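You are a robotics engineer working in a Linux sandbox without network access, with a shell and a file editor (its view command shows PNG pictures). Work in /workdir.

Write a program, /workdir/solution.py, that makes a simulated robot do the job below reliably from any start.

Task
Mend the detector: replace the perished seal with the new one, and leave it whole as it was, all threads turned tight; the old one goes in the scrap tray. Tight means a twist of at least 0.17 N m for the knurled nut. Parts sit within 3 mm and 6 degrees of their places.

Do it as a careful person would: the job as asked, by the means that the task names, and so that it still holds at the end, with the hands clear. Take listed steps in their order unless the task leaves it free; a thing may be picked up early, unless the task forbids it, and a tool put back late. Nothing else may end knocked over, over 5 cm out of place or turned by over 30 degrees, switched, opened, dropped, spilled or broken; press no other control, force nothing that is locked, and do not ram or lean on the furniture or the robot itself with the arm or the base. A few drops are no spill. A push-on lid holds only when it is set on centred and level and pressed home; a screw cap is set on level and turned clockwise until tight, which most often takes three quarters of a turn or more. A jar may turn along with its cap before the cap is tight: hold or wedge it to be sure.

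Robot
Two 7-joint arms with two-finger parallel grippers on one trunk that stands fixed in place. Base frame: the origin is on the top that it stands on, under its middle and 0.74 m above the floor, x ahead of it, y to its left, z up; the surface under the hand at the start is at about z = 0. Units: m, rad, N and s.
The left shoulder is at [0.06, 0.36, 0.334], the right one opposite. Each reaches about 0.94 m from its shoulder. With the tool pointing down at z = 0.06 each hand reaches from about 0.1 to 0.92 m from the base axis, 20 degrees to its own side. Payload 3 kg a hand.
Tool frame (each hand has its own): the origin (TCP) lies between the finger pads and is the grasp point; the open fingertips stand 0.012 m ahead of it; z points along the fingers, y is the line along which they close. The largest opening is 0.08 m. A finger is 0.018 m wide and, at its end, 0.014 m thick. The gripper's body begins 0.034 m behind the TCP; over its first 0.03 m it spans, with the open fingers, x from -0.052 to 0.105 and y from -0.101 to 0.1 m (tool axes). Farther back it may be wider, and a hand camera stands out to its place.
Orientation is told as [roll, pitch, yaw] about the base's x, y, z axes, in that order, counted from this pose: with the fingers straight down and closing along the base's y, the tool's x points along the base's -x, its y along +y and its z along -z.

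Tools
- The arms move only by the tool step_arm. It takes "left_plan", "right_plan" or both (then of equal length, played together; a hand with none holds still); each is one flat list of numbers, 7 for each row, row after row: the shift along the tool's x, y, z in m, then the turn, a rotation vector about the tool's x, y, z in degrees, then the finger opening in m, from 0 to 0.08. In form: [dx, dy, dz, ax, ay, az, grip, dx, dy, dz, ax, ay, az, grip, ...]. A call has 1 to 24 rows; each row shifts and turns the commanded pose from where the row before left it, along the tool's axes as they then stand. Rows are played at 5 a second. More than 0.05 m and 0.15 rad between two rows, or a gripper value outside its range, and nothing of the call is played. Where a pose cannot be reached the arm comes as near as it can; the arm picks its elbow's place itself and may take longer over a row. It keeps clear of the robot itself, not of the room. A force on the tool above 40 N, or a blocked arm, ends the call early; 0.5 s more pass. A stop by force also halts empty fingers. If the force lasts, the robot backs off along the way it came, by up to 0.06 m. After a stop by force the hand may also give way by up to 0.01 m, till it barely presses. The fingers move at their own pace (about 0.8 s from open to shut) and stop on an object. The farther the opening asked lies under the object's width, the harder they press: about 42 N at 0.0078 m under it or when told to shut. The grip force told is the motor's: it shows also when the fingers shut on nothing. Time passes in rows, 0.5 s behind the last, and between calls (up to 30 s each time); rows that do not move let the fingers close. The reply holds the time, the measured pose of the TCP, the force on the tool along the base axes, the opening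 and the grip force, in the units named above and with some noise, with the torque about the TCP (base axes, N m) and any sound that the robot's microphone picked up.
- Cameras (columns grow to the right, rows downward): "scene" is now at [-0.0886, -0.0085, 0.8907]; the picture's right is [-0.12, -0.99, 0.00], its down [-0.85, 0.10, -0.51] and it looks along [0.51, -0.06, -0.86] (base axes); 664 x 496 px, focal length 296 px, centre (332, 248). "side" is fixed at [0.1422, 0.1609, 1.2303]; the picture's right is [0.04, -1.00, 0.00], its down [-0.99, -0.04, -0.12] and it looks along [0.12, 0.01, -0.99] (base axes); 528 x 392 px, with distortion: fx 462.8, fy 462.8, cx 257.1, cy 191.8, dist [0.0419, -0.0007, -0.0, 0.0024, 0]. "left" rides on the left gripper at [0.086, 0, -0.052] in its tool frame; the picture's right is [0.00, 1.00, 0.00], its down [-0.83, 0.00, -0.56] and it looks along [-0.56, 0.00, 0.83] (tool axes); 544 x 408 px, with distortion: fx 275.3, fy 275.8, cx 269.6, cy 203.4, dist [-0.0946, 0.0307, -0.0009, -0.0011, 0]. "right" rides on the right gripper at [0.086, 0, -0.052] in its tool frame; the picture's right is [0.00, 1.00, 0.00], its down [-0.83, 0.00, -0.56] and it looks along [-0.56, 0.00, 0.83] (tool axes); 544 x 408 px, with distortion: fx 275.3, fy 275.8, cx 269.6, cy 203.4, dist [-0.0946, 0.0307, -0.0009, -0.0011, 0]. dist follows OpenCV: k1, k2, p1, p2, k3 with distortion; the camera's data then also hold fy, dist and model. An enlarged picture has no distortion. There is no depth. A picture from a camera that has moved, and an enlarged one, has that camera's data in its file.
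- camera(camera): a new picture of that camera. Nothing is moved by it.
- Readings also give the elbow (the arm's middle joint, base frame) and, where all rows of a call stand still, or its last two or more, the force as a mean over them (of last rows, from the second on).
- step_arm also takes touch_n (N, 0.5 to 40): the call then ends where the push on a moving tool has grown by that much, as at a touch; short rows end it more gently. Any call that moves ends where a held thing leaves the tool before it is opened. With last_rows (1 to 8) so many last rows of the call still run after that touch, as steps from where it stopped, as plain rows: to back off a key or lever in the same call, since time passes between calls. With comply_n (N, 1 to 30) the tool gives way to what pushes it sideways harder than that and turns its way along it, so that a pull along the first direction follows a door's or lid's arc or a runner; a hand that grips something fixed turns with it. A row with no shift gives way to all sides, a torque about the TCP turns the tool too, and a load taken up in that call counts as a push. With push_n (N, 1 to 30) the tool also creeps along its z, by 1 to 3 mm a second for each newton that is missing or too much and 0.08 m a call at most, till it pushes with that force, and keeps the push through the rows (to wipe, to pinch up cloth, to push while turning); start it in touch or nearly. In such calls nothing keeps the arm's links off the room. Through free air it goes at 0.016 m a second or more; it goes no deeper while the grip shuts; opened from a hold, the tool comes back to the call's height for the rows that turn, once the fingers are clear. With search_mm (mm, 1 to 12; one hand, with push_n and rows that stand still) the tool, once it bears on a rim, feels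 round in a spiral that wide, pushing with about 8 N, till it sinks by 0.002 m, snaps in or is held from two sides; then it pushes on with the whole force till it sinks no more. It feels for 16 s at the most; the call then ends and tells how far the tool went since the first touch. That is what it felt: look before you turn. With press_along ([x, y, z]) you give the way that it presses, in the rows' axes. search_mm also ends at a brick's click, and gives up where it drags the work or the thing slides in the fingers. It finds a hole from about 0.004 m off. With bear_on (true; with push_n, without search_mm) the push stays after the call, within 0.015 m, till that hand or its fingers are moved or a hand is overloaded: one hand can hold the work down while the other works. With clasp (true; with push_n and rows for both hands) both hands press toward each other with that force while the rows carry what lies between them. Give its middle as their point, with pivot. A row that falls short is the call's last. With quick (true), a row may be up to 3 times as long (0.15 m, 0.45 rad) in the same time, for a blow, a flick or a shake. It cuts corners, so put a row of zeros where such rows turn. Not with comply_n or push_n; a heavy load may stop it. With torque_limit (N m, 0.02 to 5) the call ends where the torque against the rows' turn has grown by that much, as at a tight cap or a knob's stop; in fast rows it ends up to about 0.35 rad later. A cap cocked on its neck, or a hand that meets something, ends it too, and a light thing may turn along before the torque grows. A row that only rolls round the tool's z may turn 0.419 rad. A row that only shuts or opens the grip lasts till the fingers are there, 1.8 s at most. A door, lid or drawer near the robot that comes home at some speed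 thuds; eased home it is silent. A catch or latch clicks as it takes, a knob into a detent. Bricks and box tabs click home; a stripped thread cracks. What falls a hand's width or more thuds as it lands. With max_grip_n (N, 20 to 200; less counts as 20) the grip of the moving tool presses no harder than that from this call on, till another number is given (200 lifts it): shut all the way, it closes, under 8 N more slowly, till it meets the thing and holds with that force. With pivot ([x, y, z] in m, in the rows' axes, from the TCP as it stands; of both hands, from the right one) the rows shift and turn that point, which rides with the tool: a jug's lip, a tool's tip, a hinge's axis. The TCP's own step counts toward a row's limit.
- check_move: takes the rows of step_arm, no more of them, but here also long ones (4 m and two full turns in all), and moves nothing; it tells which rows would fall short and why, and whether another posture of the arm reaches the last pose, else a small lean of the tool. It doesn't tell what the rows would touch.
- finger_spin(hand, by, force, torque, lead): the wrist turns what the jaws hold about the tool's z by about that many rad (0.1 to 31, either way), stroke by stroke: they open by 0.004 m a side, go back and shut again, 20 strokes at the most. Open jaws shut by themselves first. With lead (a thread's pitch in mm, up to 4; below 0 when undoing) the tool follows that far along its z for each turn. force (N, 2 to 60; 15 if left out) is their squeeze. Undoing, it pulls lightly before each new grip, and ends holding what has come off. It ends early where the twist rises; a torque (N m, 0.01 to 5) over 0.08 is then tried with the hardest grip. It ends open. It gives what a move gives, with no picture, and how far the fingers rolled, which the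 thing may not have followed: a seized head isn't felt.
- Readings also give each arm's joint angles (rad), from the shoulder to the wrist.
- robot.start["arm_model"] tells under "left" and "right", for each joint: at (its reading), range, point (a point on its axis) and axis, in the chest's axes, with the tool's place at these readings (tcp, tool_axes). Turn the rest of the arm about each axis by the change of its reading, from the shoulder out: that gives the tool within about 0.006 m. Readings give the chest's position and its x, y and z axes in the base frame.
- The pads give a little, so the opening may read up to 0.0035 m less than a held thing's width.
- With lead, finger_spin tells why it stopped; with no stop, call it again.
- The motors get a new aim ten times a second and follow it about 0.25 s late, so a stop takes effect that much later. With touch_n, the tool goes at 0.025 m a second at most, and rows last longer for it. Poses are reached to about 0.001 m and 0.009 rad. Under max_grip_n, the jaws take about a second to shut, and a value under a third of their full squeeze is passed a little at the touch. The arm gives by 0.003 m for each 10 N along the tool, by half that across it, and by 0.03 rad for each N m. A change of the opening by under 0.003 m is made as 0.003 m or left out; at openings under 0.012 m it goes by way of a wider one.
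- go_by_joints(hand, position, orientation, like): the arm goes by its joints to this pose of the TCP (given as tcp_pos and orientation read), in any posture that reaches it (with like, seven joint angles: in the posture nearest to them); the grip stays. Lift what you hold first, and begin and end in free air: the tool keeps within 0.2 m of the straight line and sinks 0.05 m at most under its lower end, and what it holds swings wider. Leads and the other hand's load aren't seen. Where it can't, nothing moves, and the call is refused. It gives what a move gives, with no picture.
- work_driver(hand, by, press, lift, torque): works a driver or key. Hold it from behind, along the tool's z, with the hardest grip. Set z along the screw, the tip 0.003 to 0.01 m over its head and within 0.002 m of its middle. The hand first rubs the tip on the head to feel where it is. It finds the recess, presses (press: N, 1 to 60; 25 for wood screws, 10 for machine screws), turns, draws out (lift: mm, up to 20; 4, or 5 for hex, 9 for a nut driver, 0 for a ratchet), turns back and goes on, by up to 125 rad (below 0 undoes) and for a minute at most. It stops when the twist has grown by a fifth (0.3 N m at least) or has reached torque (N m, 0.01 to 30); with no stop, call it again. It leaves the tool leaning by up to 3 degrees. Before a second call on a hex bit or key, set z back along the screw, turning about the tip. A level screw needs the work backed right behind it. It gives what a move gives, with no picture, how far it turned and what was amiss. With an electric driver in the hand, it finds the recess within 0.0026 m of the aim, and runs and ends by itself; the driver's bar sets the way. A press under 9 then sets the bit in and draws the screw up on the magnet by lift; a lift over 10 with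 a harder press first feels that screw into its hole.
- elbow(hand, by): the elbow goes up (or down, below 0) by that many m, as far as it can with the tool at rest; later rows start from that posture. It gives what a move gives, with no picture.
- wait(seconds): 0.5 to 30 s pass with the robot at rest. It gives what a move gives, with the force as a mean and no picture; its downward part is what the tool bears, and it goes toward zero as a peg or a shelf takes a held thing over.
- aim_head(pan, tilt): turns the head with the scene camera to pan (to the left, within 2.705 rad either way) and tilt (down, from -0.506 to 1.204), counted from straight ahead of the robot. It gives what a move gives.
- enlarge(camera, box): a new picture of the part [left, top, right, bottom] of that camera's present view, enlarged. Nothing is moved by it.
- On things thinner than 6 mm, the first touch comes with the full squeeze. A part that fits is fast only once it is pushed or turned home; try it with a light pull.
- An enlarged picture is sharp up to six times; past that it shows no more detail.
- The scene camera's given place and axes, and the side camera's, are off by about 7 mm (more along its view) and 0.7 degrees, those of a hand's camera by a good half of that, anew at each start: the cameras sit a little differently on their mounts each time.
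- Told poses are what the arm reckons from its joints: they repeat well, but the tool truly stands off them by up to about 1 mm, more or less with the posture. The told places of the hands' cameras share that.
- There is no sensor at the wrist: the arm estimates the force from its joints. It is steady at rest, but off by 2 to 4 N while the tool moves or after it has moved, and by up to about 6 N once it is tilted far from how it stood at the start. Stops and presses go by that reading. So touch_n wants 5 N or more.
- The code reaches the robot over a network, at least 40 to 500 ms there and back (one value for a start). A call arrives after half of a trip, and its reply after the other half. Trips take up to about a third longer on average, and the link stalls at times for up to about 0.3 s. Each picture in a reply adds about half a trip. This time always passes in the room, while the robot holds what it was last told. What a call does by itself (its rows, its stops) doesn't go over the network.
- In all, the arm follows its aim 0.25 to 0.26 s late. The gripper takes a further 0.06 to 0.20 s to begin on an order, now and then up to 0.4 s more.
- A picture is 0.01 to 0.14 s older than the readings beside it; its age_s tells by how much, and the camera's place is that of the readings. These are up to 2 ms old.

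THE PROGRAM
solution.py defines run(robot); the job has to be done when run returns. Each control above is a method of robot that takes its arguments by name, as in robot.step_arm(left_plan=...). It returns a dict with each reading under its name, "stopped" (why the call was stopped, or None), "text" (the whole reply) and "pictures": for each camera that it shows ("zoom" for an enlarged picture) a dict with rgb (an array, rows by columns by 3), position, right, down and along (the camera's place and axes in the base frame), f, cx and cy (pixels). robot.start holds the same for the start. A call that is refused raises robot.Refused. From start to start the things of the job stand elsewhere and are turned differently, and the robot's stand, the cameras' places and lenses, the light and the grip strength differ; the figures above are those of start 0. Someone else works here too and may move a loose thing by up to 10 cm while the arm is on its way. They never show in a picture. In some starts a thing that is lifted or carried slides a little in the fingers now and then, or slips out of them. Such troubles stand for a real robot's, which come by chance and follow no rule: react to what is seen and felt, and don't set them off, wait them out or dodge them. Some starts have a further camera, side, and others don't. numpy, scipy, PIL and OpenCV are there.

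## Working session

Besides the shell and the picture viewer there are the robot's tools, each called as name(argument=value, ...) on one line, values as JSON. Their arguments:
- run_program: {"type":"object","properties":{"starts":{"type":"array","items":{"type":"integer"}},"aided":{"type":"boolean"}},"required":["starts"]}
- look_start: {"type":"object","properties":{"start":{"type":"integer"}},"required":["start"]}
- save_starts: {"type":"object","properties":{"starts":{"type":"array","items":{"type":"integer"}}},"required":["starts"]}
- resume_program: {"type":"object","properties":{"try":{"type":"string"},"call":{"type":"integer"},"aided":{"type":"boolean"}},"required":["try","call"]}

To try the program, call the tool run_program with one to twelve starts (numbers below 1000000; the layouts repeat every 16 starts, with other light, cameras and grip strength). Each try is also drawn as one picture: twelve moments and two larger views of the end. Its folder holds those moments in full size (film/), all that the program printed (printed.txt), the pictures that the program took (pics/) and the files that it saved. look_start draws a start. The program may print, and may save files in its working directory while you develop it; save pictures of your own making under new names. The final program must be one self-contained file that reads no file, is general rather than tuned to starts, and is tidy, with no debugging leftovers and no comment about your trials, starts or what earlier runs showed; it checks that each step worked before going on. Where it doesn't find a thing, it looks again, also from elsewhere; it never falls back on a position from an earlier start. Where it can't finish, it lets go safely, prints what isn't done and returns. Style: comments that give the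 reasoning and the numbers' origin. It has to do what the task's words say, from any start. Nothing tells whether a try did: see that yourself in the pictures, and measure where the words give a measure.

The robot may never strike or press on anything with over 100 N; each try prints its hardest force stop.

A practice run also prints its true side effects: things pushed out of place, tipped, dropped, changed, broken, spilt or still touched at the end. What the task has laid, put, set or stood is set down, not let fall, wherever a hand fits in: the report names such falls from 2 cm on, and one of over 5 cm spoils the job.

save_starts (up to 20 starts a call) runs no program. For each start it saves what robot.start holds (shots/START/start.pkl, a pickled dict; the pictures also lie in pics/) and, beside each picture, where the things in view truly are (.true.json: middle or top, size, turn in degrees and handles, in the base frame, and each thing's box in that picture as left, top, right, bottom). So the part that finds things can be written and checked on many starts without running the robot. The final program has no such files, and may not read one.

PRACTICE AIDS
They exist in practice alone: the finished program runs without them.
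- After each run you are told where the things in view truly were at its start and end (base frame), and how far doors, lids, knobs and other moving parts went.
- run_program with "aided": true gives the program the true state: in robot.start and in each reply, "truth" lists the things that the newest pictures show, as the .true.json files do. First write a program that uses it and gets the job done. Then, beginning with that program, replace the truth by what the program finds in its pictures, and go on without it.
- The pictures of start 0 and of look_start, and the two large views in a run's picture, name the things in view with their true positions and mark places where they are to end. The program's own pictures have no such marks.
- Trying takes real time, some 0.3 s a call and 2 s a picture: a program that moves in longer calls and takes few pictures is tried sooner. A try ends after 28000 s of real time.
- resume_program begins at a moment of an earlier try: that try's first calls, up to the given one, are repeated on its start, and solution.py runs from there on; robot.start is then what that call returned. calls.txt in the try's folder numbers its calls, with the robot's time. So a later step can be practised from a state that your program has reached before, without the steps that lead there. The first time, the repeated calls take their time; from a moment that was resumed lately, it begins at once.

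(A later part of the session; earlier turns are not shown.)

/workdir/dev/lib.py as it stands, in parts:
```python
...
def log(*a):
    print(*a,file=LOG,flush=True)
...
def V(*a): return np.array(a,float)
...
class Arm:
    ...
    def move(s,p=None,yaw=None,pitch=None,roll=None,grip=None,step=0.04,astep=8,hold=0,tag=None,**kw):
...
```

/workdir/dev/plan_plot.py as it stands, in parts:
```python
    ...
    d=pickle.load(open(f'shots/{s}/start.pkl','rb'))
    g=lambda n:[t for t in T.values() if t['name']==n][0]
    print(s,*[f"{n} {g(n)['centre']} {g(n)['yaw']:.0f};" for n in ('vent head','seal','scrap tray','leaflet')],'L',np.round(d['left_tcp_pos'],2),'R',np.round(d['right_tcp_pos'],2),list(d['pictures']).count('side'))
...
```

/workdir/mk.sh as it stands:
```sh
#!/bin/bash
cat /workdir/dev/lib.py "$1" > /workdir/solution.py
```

View /tmp/m.png

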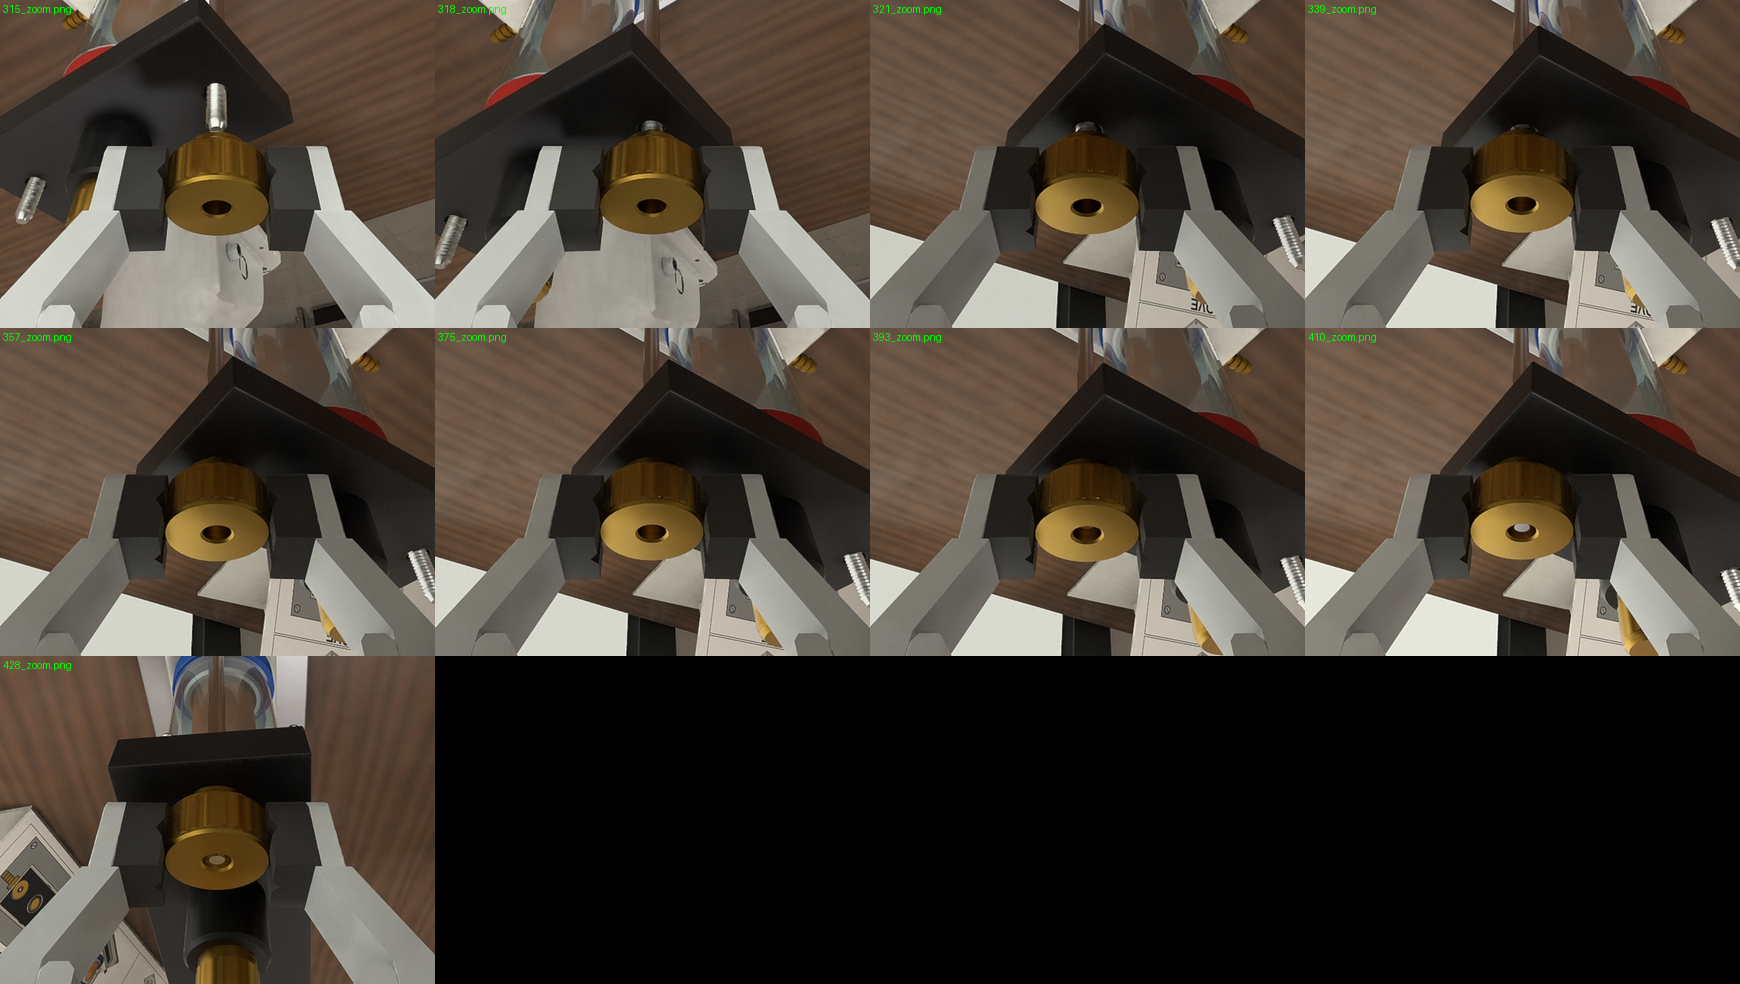

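View /tmp/m2.png

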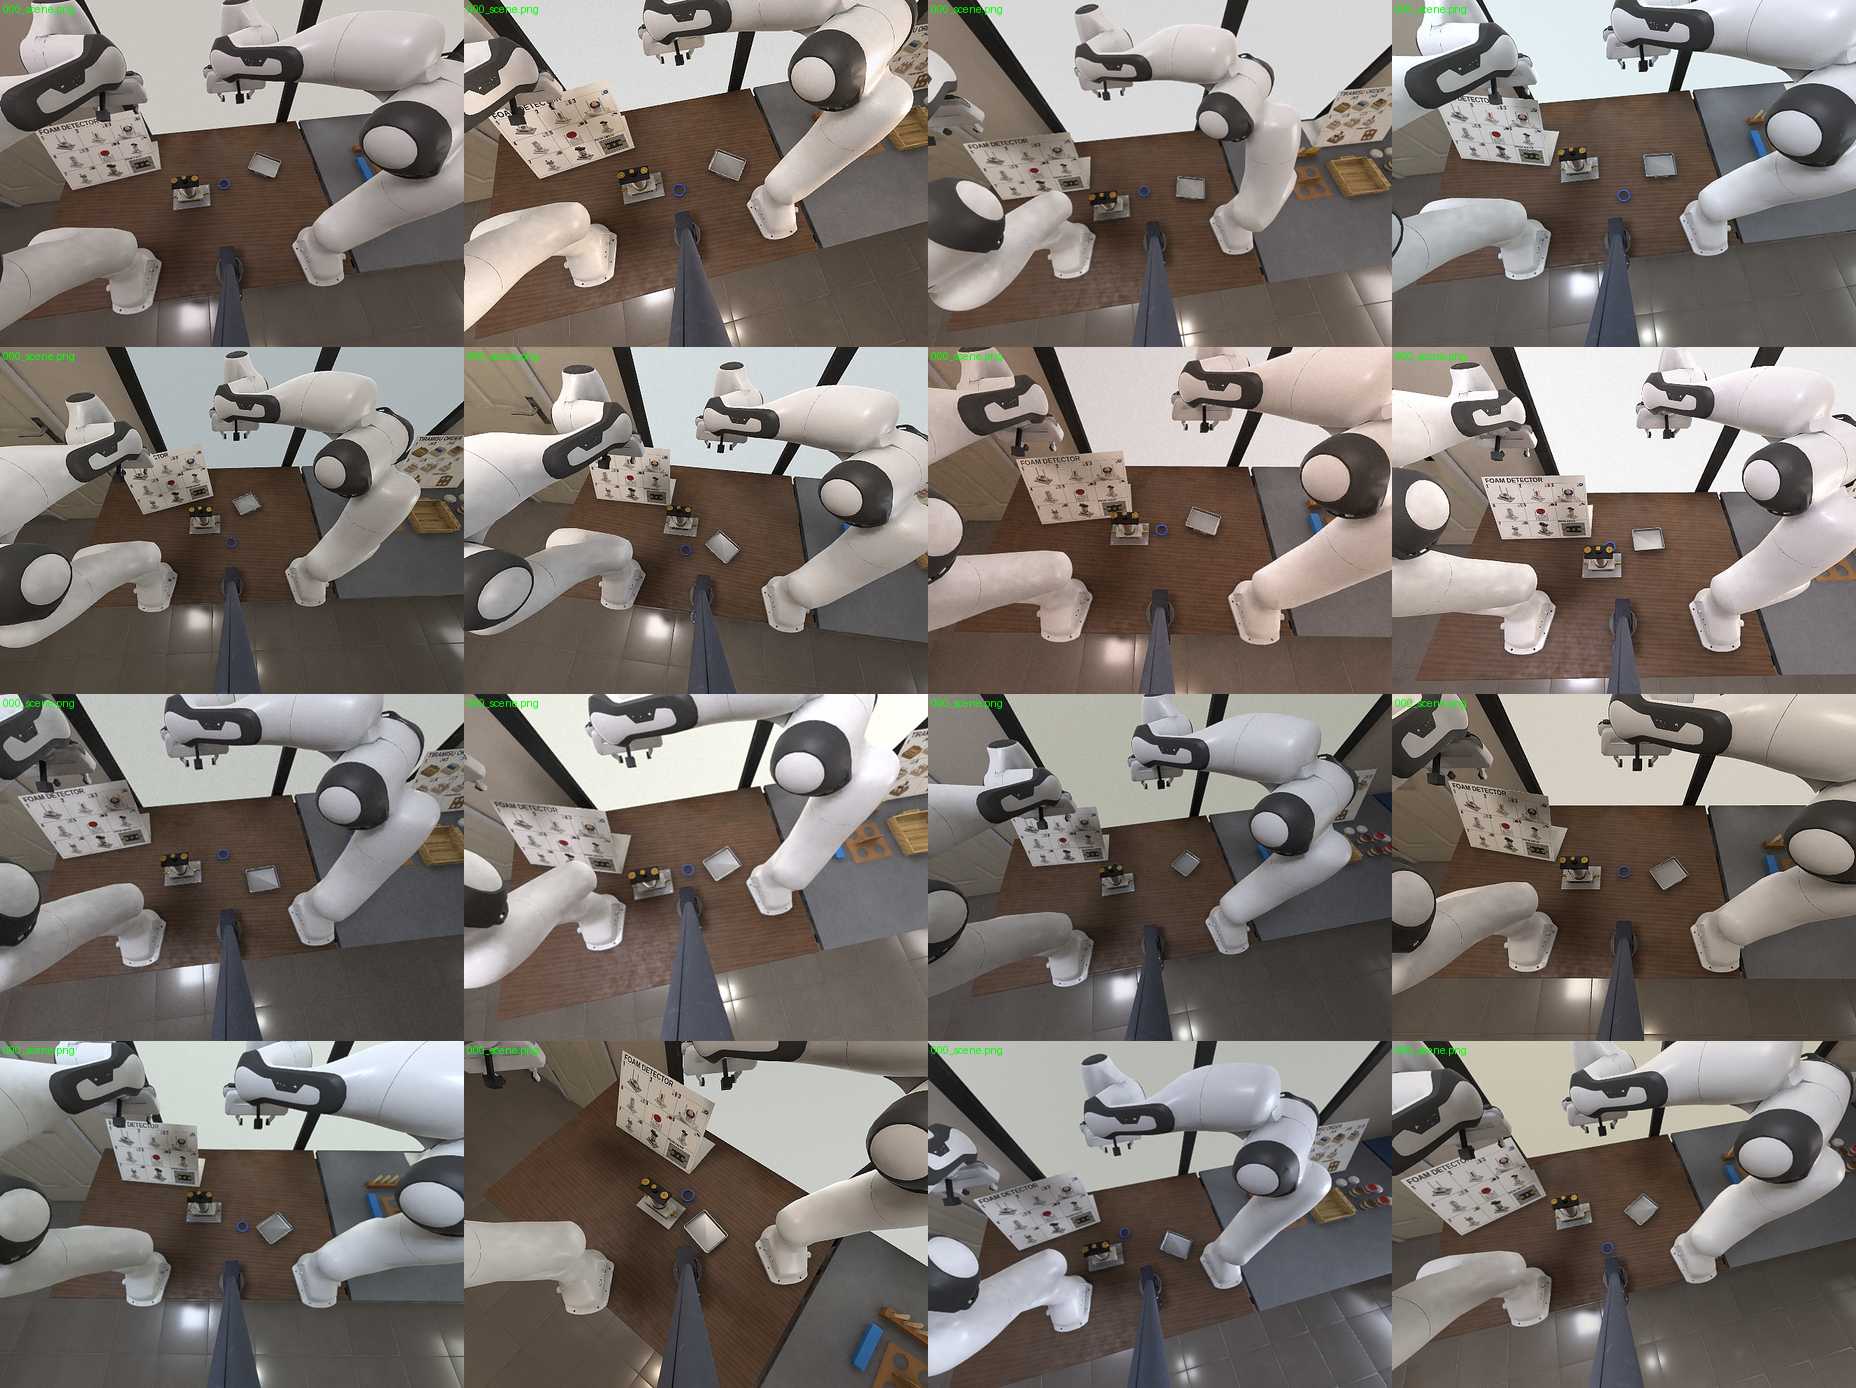

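```bash
cd /workdir; sed -i "s/g=lambda n:\[t for t in T.values() if t\['name'\]==n\]\[0\]/g=lambda n:([t for t in T.values() if t['name']==n]+[dict(centre=None,yaw=0)])[0]/" dev/plan_plot.py; python3 dev/plan_plot.py; cp /tmp/m.png /tmp/lay.png
```

```text
0 vent head [0.335, 0.14, 0.164] -90; seal [0.379, -0.017, 0.006] -127; scrap tray [0.459, -0.23, 0.011] -122; leaflet [0.572, 0.515, 0.133] -81; L [0.45 0.28 0.44] R [ 0.52 -0.09  0.39] 1
1 vent head [0.235, 0.14, 0.164] -90; seal [0.188, -0.008, 0.006] 86; scrap tray None 0; leaflet [0.501, 0.371, 0.133] -82; L [0.42 0.36 0.36] R [ 0.55 -0.09  0.34] 1
2 vent head [0.185, 0.19, 0.164] -90; seal [0.247, 0.027, 0.006] -32; scrap tray None 0; leaflet [0.391, 0.514, 0.133] -89; L [0.36 0.56 0.42] R [0.56 0.11 0.35] 1
3 vent head [0.335, 0.14, 0.164] -90; seal [0.186, -0.046, 0.006] -38; scrap tray [0.31, -0.226, 0.011] -92; leaflet [0.506, 0.461, 0.133] -102; L [0.45 0.28 0.38] R [ 0.51 -0.13  0.4 ] 1
4 vent head [0.335, 0.14, 0.164] -90; seal [0.223, -0.002, 0.006] 125; scrap tray [0.459, -0.102, 0.011] -64; leaflet [0.561, 0.325, 0.133] -74; L [0.42 0.38 0.35] R [ 0.6  -0.03  0.36] 1
5 vent head [0.335, 0.14, 0.164] -90; seal [0.201, 0.096, 0.006] -109; scrap tray None 0; leaflet [0.543, 0.429, 0.133] -90; L [0.39 0.35 0.39] R [ 0.55 -0.01  0.35] 1
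6 vent head [0.335, 0.14, 0.164] -90; seal [0.353, -0.003, 0.006] -176; scrap tray [0.398, -0.196, 0.011] -112; leaflet [0.502, 0.358, 0.133] -83; L [0.48 0.42 0.37] R [ 0.59 -0.14  0.37] 1
7 vent head [0.235, 0.09, 0.164] -90; seal [0.319, 0.058, 0.006] 2; scrap tray None 0; leaflet [0.468, 0.362, 0.133] -89; L [0.54 0.4  0.36] R [ 0.63 -0.16  0.38] 1
8 vent head [0.285, 0.19, 0.164] -90; seal [0.359, -0.008, 0.006] -118; scrap tray None 0; leaflet [0.54, 0.567, 0.133] -84; L [0.46 0.44 0.42] R [0.54 0.04 0.39] 1
9 vent head [0.135, 0.14, 0.164] -90; seal [0.167, -0.024, 0.006] -51; scrap tray None 0; leaflet [0.364, 0.443, 0.133] -107; L [0.39 0.55 0.41] R [0.48 0.09 0.35] 1
10 vent head [0.335, 0.14, 0.164] -90; seal [0.436, 0.147, 0.006] -113; scrap tray None 0; leaflet [0.606, 0.392, 0.133] -94; L [0.49 0.31 0.36] R [ 0.55 -0.11  0.42] 1
11 vent head [0.285, 0.19, 0.164] -90; seal [0.31, 0.002, 0.006] 46; scrap tray None 0; leaflet [0.5, 0.508, 0.133] -101; L [0.42 0.46 0.44] R [ 0.48 -0.04  0.44] 1
12 vent head [0.335, 0.14, 0.164] -90; seal [0.255, -0.049, 0.006] 125; scrap tray None 0; leaflet [0.599, 0.376, 0.133] -95; L [0.49 0.34 0.41] R [ 0.48 -0.07  0.42] 1
13 vent head [0.265, 0.074, 0.164] -135; seal [0.299, -0.037, 0.006] -156; scrap tray None 0; leaflet [0.614, 0.026, 0.133] -135; L [0.54 0.4  0.39] R [ 0.49 -0.16  0.37] 1
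14 vent head [0.185, 0.19, 0.164] -90; seal [0.288, 0.078, 0.006] 22; scrap tray None 0; leaflet [0.448, 0.422, 0.133] -81; L [0.42 0.52 0.37] R [0.49 0.01 0.39] 1
15 vent head [0.335, 0.14, 0.164] -90; seal [0.139, 0.008, 0.006] -134; scrap tray [0.291, -0.192, 0.011] -57; leaflet [0.507, 0.492, 0.133] -72; L [0.43 0.31 0.41] R [ 0.48 -0.06  0.37] 1
[[-2.86234  2.86234]
 [-1.72788  1.72788]
 [-2.86234  2.86234]
 [ 0.10472  3.03687]
 [-2.86234  2.86234]
 [-0.57596  3.12414]
 [-3.64774  2.07694]]
```

View /tmp/lay.png

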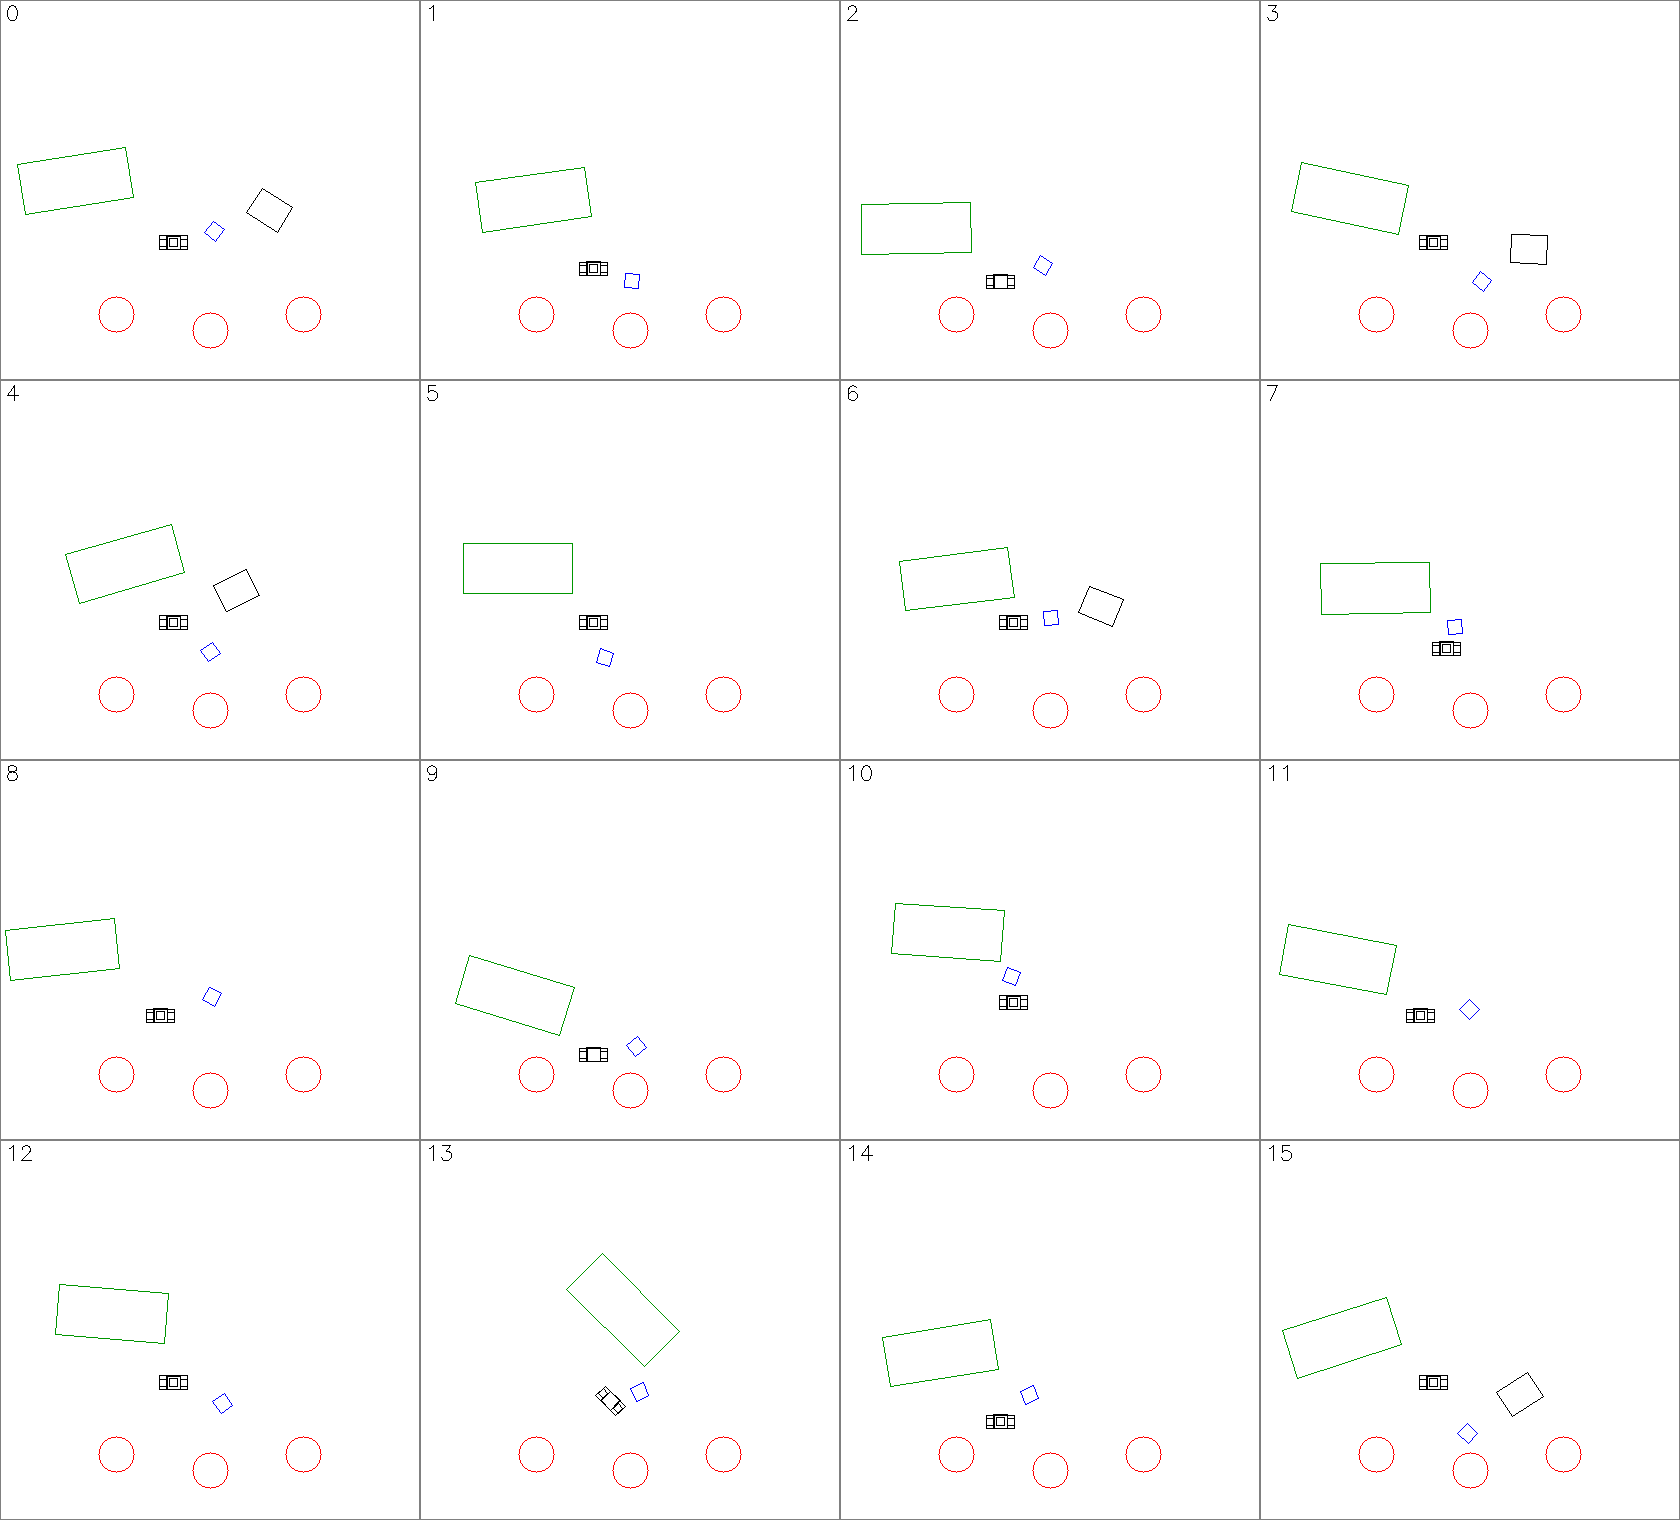

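save_starts(starts=[16,17,18,19,20,21,22,23,24,25,26,27,28,29,30,31,32,33,34,35])

```text
shots/16: start.pkl, pics/000_scene.true.json, pics/000_right.true.json, pics/000_left.true.json, pics/000_side.true.json
shots/17: start.pkl, pics/000_scene.true.json, pics/000_right.true.json, pics/000_left.true.json, pics/000_side.true.json
shots/18: start.pkl, pics/000_scene.true.json, pics/000_right.true.json, pics/000_left.true.json, pics/000_side.true.json
shots/19: start.pkl, pics/000_scene.true.json, pics/000_right.true.json, pics/000_left.true.json, pics/000_side.true.json
shots/20: start.pkl, pics/000_scene.true.json, pics/000_right.true.json, pics/000_left.true.json, pics/000_side.true.json
shots/21: start.pkl, pics/000_scene.true.json, pics/000_right.true.json, pics/000_left.true.json, pics/000_side.true.json
shots/22: start.pkl, pics/000_scene.true.json, pics/000_right.true.json, pics/000_left.true.json, pics/000_side.true.json
shots/23: start.pkl, pics/000_scene.true.json, pics/000_right.true.json, pics/000_left.true.json, pics/000_side.true.json
shots/24: start.pkl, pics/000_scene.true.json, pics/000_right.true.json, pics/000_left.true.json, pics/000_side.true.json
shots/25: start.pkl, pics/000_scene.true.json, pics/000_right.true.json, pics/000_left.true.json, pics/000_side.true.json
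shots/26: start.pkl, pics/000_scene.true.json, pics/000_right.true.json, pics/000_left.true.json, pics/000_side.true.json
shots/27: start.pkl, pics/000_scene.true.json, pics/000_right.true.json, pics/000_left.true.json, pics/000_side.true.json
shots/28: start.pkl, pics/000_scene.true.json, pics/000_right.true.json, pics/000_left.true.json, pics/000_side.true.json
shots/29: start.pkl, pics/000_scene.true.json, pics/000_right.true.json, pics/000_left.true.json, pics/000_side.true.json
shots/30: start.pkl, pics/000_scene.true.json, pics/000_right.true.json, pics/000_left.true.json, pics/000_side.true.json
shots/31: start.pkl, pics/000_scene.true.json, pics/000_right.true.json, pics/000_left.true.json, pics/000_side.true.json
shots/32: start.pkl, pics/000_scene.true.json, pics/000_right.true.json, pics/000_left.true.json, pics/000_side.true.json
shots/33: start.pkl, pics/000_scene.true.json, pics/000_right.true.json, pics/000_left.true.json, pics/000_side.true.json
shots/34: start.pkl, pics/000_scene.true.json, pics/000_right.true.json, pics/000_left.true.json, pics/000_side.true.json
shots/35: start.pkl, pics/000_scene.true.json, pics/000_right.true.json, pics/000_left.true.json, pics/000_side.true.json
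```

```bash
cd /workdir; cat > /tmp/st.py <<'E'
import pickle,json,glob,numpy as np
for s in range(36):
    d=pickle.load(open(f'shots/{s}/start.pkl','rb'))
    T={}
    for f in glob.glob(f'shots/{s}/pics/*.true.json'):
        for t in json.load(open(f))['things']: T[t['name']]=t
    p=d['pictures']['scene']; r=d['pictures']['right']
    tr=T['scrap tray']
    print(s,T['vent head']['centre'],T['seal']['centre'],tr.get('centre',tr.get('top')),round(tr['yaw']),'scene',p['rgb'].shape[:2],round(p['f']),np.round(p['position'],2),'dist' in p,'right',r['rgb'].shape[:2],round(r['f']),np.round(r.get('dist',[0]),3)[:2],d['head pan, tilt'])
print(d.keys()); print({k:v for k,v in r.items() if k!='rgb'}); print(d['text'][:3000])
E
python3 /tmp/st.py
```

```text
0 [0.335, 0.14, 0.164] [0.379, -0.017, 0.006] [0.459, -0.23, 0.011] -122 scene (496, 664) 296 [-0.09 -0.01  0.89] False right (408, 544) 275 [-0.095  0.031] [-0.119, 1.03]
1 [0.235, 0.14, 0.164] [0.188, -0.008, 0.006] [0.252, -0.234, 0.004] -127 scene (496, 664) 315 [-0.1  -0.01  0.88] False right (408, 544) 275 [-0.095  0.031] [-0.232, 1.175]
2 [0.185, 0.19, 0.164] [0.247, 0.027, 0.006] [0.235, -0.208, 0.004] -103 scene (496, 664) 266 [-0.09 -0.01  0.89] False right (408, 544) 275 [-0.095  0.031] [-0.122, 1.108]
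3 [0.335, 0.14, 0.164] [0.186, -0.046, 0.006] [0.31, -0.226, 0.011] -92 scene (496, 664) 308 [-0.1  -0.01  0.88] False right (408, 544) 275 [-0.095  0.031] [-0.124, 1.155]
4 [0.335, 0.14, 0.164] [0.223, -0.002, 0.006] [0.459, -0.102, 0.011] -64 scene (496, 664) 250 [-0.09 -0.    0.89] False right (408, 544) 275 [-0.095  0.031] [-0.038, 1.105]
5 [0.335, 0.14, 0.164] [0.201, 0.096, 0.006] [0.238, -0.081, 0.004] -129 scene (496, 664) 272 [-0.09  0.01  0.89] False right (408, 544) 275 [-0.095  0.031] [0.105, 1.07]
6 [0.335, 0.14, 0.164] [0.353, -0.003, 0.006] [0.398, -0.196, 0.011] -112 scene (496, 664) 302 [-0.09  0.    0.89] False right (408, 544) 275 [-0.095  0.031] [0.005, 1.065]
7 [0.235, 0.09, 0.164] [0.319, 0.058, 0.006] [0.356, -0.121, 0.004] 94 scene (496, 664) 297 [-0.09 -0.    0.89] False right (408, 544) 275 [-0.095  0.031] [-0.014, 1.016]
8 [0.285, 0.19, 0.164] [0.359, -0.008, 0.006] [0.211, -0.176, 0.004] -86 scene (496, 664) 288 [-0.1  -0.01  0.88] False right (408, 544) 275 [-0.095  0.031] [-0.106, 1.164]
9 [0.135, 0.14, 0.164] [0.167, -0.024, 0.006] [0.166, -0.179, 0.004] -68 scene (496, 664) 287 [-0.11 -0.01  0.88] False right (408, 544) 275 [-0.095  0.031] [-0.19, 1.25]
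10 [0.335, 0.14, 0.164] [0.436, 0.147, 0.006] [0.394, -0.249, 0.004] -51 scene (496, 664) 260 [-0.09 -0.01  0.89] False right (408, 544) 275 [-0.095  0.031] [-0.164, 1.051]
11 [0.285, 0.19, 0.164] [0.31, 0.002, 0.006] [0.302, -0.198, 0.004] -58 scene (496, 664) 310 [-0.1  -0.    0.88] False right (408, 544) 275 [-0.095  0.031] [-0.005, 1.129]
12 [0.335, 0.14, 0.164] [0.255, -0.049, 0.006] [0.247, -0.201, 0.004] -54 scene (496, 664) 280 [-0.1   0.    0.88] False right (408, 544) 275 [-0.095  0.031] [0.012, 1.131]
13 [0.265, 0.074, 0.164] [0.299, -0.037, 0.006] [0.138, -0.086, 0.004] -148 scene (496, 664) 334 [-0.1  -0.01  0.88] False right (408, 544) 275 [-0.095  0.031] [-0.147, 1.22]
14 [0.185, 0.19, 0.164] [0.288, 0.078, 0.006] [0.161, -0.17, 0.004] -126 scene (496, 664) 254 [-0.09 -0.02  0.89] False right (408, 544) 275 [-0.095  0.031] [-0.23, 1.094]
15 [0.335, 0.14, 0.164] [0.139, 0.008, 0.006] [0.291, -0.192, 0.011] -57 scene (496, 664) 281 [-0.1  -0.01  0.88] False right (408, 544) 275 [-0.095  0.031] [-0.225, 1.143]
16 [0.335, 0.14, 0.164] [0.379, -0.017, 0.006] [0.459, -0.23, 0.011] -122 scene (496, 664) 278 [-0.09  0.    0.89] False right (408, 544) 275 [-0.095  0.031] [0.012, 1.038]
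17 [0.235, 0.14, 0.164] [0.188, -0.008, 0.006] [0.252, -0.234, 0.004] -127 scene (496, 664) 293 [-0.09  0.    0.89] False right (408, 544) 275 [-0.095  0.031] [0.066, 1.059]
18 [0.185, 0.19, 0.164] [0.247, 0.027, 0.006] [0.235, -0.208, 0.004] -103 scene (496, 664) 341 [-0.1   0.01  0.88] False right (408, 544) 275 [-0.095  0.031] [0.138, 1.164]
19 [0.335, 0.14, 0.164] [0.186, -0.046, 0.006] [0.31, -0.226, 0.004] -92 scene (496, 664) 342 [-0.1  -0.01  0.88] False right (408, 544) 275 [-0.095  0.031] [-0.131, 1.201]
20 [0.335, 0.14, 0.164] [0.223, -0.002, 0.006] [0.459, -0.102, 0.011] -64 scene (496, 664) 306 [-0.09 -0.    0.89] False right (408, 544) 275 [-0.095  0.031] [-0.023, 1.068]
21 [0.335, 0.14, 0.164] [0.201, 0.096, 0.006] [0.238, -0.081, 0.004] -129 scene (496, 664) 313 [-0.1   0.01  0.88] False right (408, 544) 275 [-0.095  0.031] [0.168, 1.141]
22 [0.335, 0.14, 0.164] [0.353, -0.003, 0.006] [0.398, -0.196, 0.011] -112 scene (496, 664) 336 [-0.09 -0.01  0.89] False right (408, 544) 275 [-0.095  0.031] [-0.143, 1.042]
23 [0.235, 0.09, 0.164] [0.319, 0.058, 0.006] [0.356, -0.121, 0.004] 94 scene (496, 664) 285 [-0.09 -0.    0.89] False right (408, 544) 275 [-0.095  0.031] [-0.065, 1.021]
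24 [0.285, 0.19, 0.164] [0.359, -0.008, 0.006] [0.211, -0.176, 0.004] -86 scene (496, 664) 267 [-0.1   0.01  0.88] False right (408, 544) 275 [-0.095  0.031] [0.113, 1.166]
25 [0.135, 0.14, 0.164] [0.167, -0.024, 0.006] [0.166, -0.179, 0.004] -68 scene (496, 664) 305 [-0.11 -0.01  0.88] False right (408, 544) 275 [-0.095  0.031] [-0.223, 1.25]
26 [0.335, 0.14, 0.164] [0.436, 0.147, 0.006] [0.394, -0.249, 0.011] -51 scene (496, 664) 271 [-0.09 -0.02  0.89] False right (408, 544) 275 [-0.095  0.031] [-0.26, 1.082]
27 [0.285, 0.19, 0.164] [0.31, 0.001, 0.006] [0.302, -0.199, 0.011] -58 scene (496, 664) 254 [-0.09  0.01  0.89] False right (408, 544) 275 [-0.095  0.031] [0.117, 1.07]
28 [0.335, 0.14, 0.164] [0.255, -0.049, 0.006] [0.247, -0.201, 0.004] -54 scene (496, 664) 328 [-0.09 -0.01  0.89] False right (408, 544) 275 [-0.095  0.031] [-0.119, 1.061]
29 [0.265, 0.074, 0.164] [0.299, -0.037, 0.006] [0.138, -0.086, 0.004] -148 scene (496, 664) 259 [-0.1   0.01  0.88] False right (408, 544) 275 [-0.095  0.031] [0.159, 1.225]
30 [0.185, 0.19, 0.164] [0.288, 0.078, 0.006] [0.16, -0.17, 0.004] -126 scene (496, 664) 261 [-0.1  -0.01  0.88] False right (408, 544) 275 [-0.095  0.031] [-0.194, 1.115]
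31 [0.335, 0.14, 0.164] [0.139, 0.008, 0.006] [0.291, -0.192, 0.011] -57 scene (496, 664) 303 [-0.1   0.    0.88] False right (408, 544) 275 [-0.095  0.031] [0.068, 1.159]
32 [0.335, 0.14, 0.164] [0.379, -0.017, 0.006] [0.459, -0.23, 0.011] -122 scene (496, 664) 256 [-0.09 -0.01  0.89] False right (408, 544) 275 [-0.095  0.031] [-0.178, 1.056]
33 [0.235, 0.14, 0.164] [0.188, -0.008, 0.006] [0.252, -0.234, 0.004] -127 scene (496, 664) 329 [-0.09 -0.01  0.89] False right (408, 544) 275 [-0.095  0.031] [-0.197, 1.101]
34 [0.185, 0.19, 0.164] [0.247, 0.027, 0.006] [0.235, -0.208, 0.004] -103 scene (496, 664) 341 [-0.1  -0.01  0.88] False right (408, 544) 275 [-0.095  0.031] [-0.089, 1.206]
35 [0.335, 0.14, 0.164] [0.186, -0.046, 0.006] [0.31, -0.226, 0.004] -92 scene (496, 664) 305 [-0.1   0.01  0.88] False right (408, 544) 275 [-0.095  0.031] [0.093, 1.14]
dict_keys(['stopped', 'text', 'time_s', 'left_tcp_pos', 'left_orientation', 'left_force', 'left_moment', 'left_grip_width', 'left_grip_force', 'left_joint angles', 'left_elbow', 'right_tcp_pos', 'right_orientation', 'right_force', 'right_moment', 'right_grip_width', 'right_grip_force', 'right_joint angles', 'right_elbow', 'chest position', 'chest axes', 'head pan, tilt', 'pictures', 'arm_model'])
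{'position': array([ 0.3947, -0.059 ,  0.4674]), 'right': array([0.001, 1.   , 0.001]), 'down': array([ 0.8265, -0.0014,  0.5629]), 'along': array([ 5.629e-01,  3.000e-04, -8.265e-01]), 'f': 275.3, 'cx': 269.6, 'cy': 203.4, 'fy': 275.8, 'dist': array([-0.0946,  0.0307, -0.0009, -0.0011,  0.    ]), 'model': 'radial', 'age_s': 0.031}
time_s: 0.0
left_tcp_pos: [0.591, 0.3538, 0.3524]
left_orientation: [0.0, 0.0, 0.0]
left_force: [0.0, 0.0, 0.0]
left_moment: [0.0, 0.0, 0.0]
left_grip_width: 0.08
left_grip_force: 0.1
left_joint angles: [0.017, -0.065, -0.005, 2.093, -0.002, 1.114, 0.012]
left_elbow: [0.1221, 0.359, 0.6548]
right_tcp_pos: [0.4816, -0.0577, 0.4152]
right_orientation: [0.002, 0.0, 0.0]
right_force: [0.0, 0.0, 0.0]
right_moment: [0.0, 0.0, 0.0]
right_grip_width: 0.08
right_grip_force: 0.1
right_joint angles: [0.534, -0.134, 0.084, 2.009, 0.012, 1.267, 0.613]
right_elbow: [0.0899, -0.3341, 0.658]
chest position: [-0.0, 0.0, 0.334]
chest axes: [[1.0, 0.0, 0.0], [0.0, 1.0, 0.0], [0.0, 0.0, 1.0]]
head pan, tilt: [0.093, 1.14]
```

```bash
cd /workdir; cat > dev/e19.py <<'E'
def run(robot):
    A=Arm(robot,'right',0.05); L=Arm(robot,'left')
    data={'start':robot.start,'v':[]}
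    T={t['name']:t for t in robot.start['truth']}
    C=V(*T['vent head']['centre'][:2],0); psi=T['vent head']['yaw']%180
    def shot(tag,cam,box):
        r=robot.enlarge(camera=cam,box=box); data['v'].append((tag,r['pictures']['zoom'],r.get('truth'),{k:v for k,v in A.r.items() if k!='pictures'}))
    L.move(V(0.30,0.62,0.50))
    r=robot.aim_head(pan=0.05,tilt=1.1)
    log(r.keys(), r.get('pictures',{}).keys())
    shot('scene','scene',[150,110,514,386])
    log(robot.check_move(right_plan=[0.1,0,0,0,0,0,0.05, 0,0,0.3,0,0,90,0.05, 0.9,0,0,0,0,0,0.05]))
    log(robot.check_move(right_plan=[0.1,0,0,0,0,0,0.05]))
    A.move(C+V(0,0,0.31),yaw=psi-90,hold=1,tag='v'); shot('hi','right',[0,0,544,408]); shot('hiz','right',[170,100,370,250])
    A.move(C+V(0,0,0.215),hold=1,tag='v'); shot('lo','right',[120,140,420,365])
    A.move(yaw=psi,hold=1,tag='v'); shot('lo','right',[120,140,420,365])
    A.move(yaw=psi+90,hold=1,tag='v'); shot('lo','right',[120,140,420,365])
    A.move(C+V(0,0,0.31),hold=1,tag='v'); shot('hi','right',[0,0,544,408]); shot('hiz','right',[170,100,370,250])
    pickle.dump(data,open('data.pkl','wb'))
E
./mk.sh dev/e19.py
```

```text
(no output)
```

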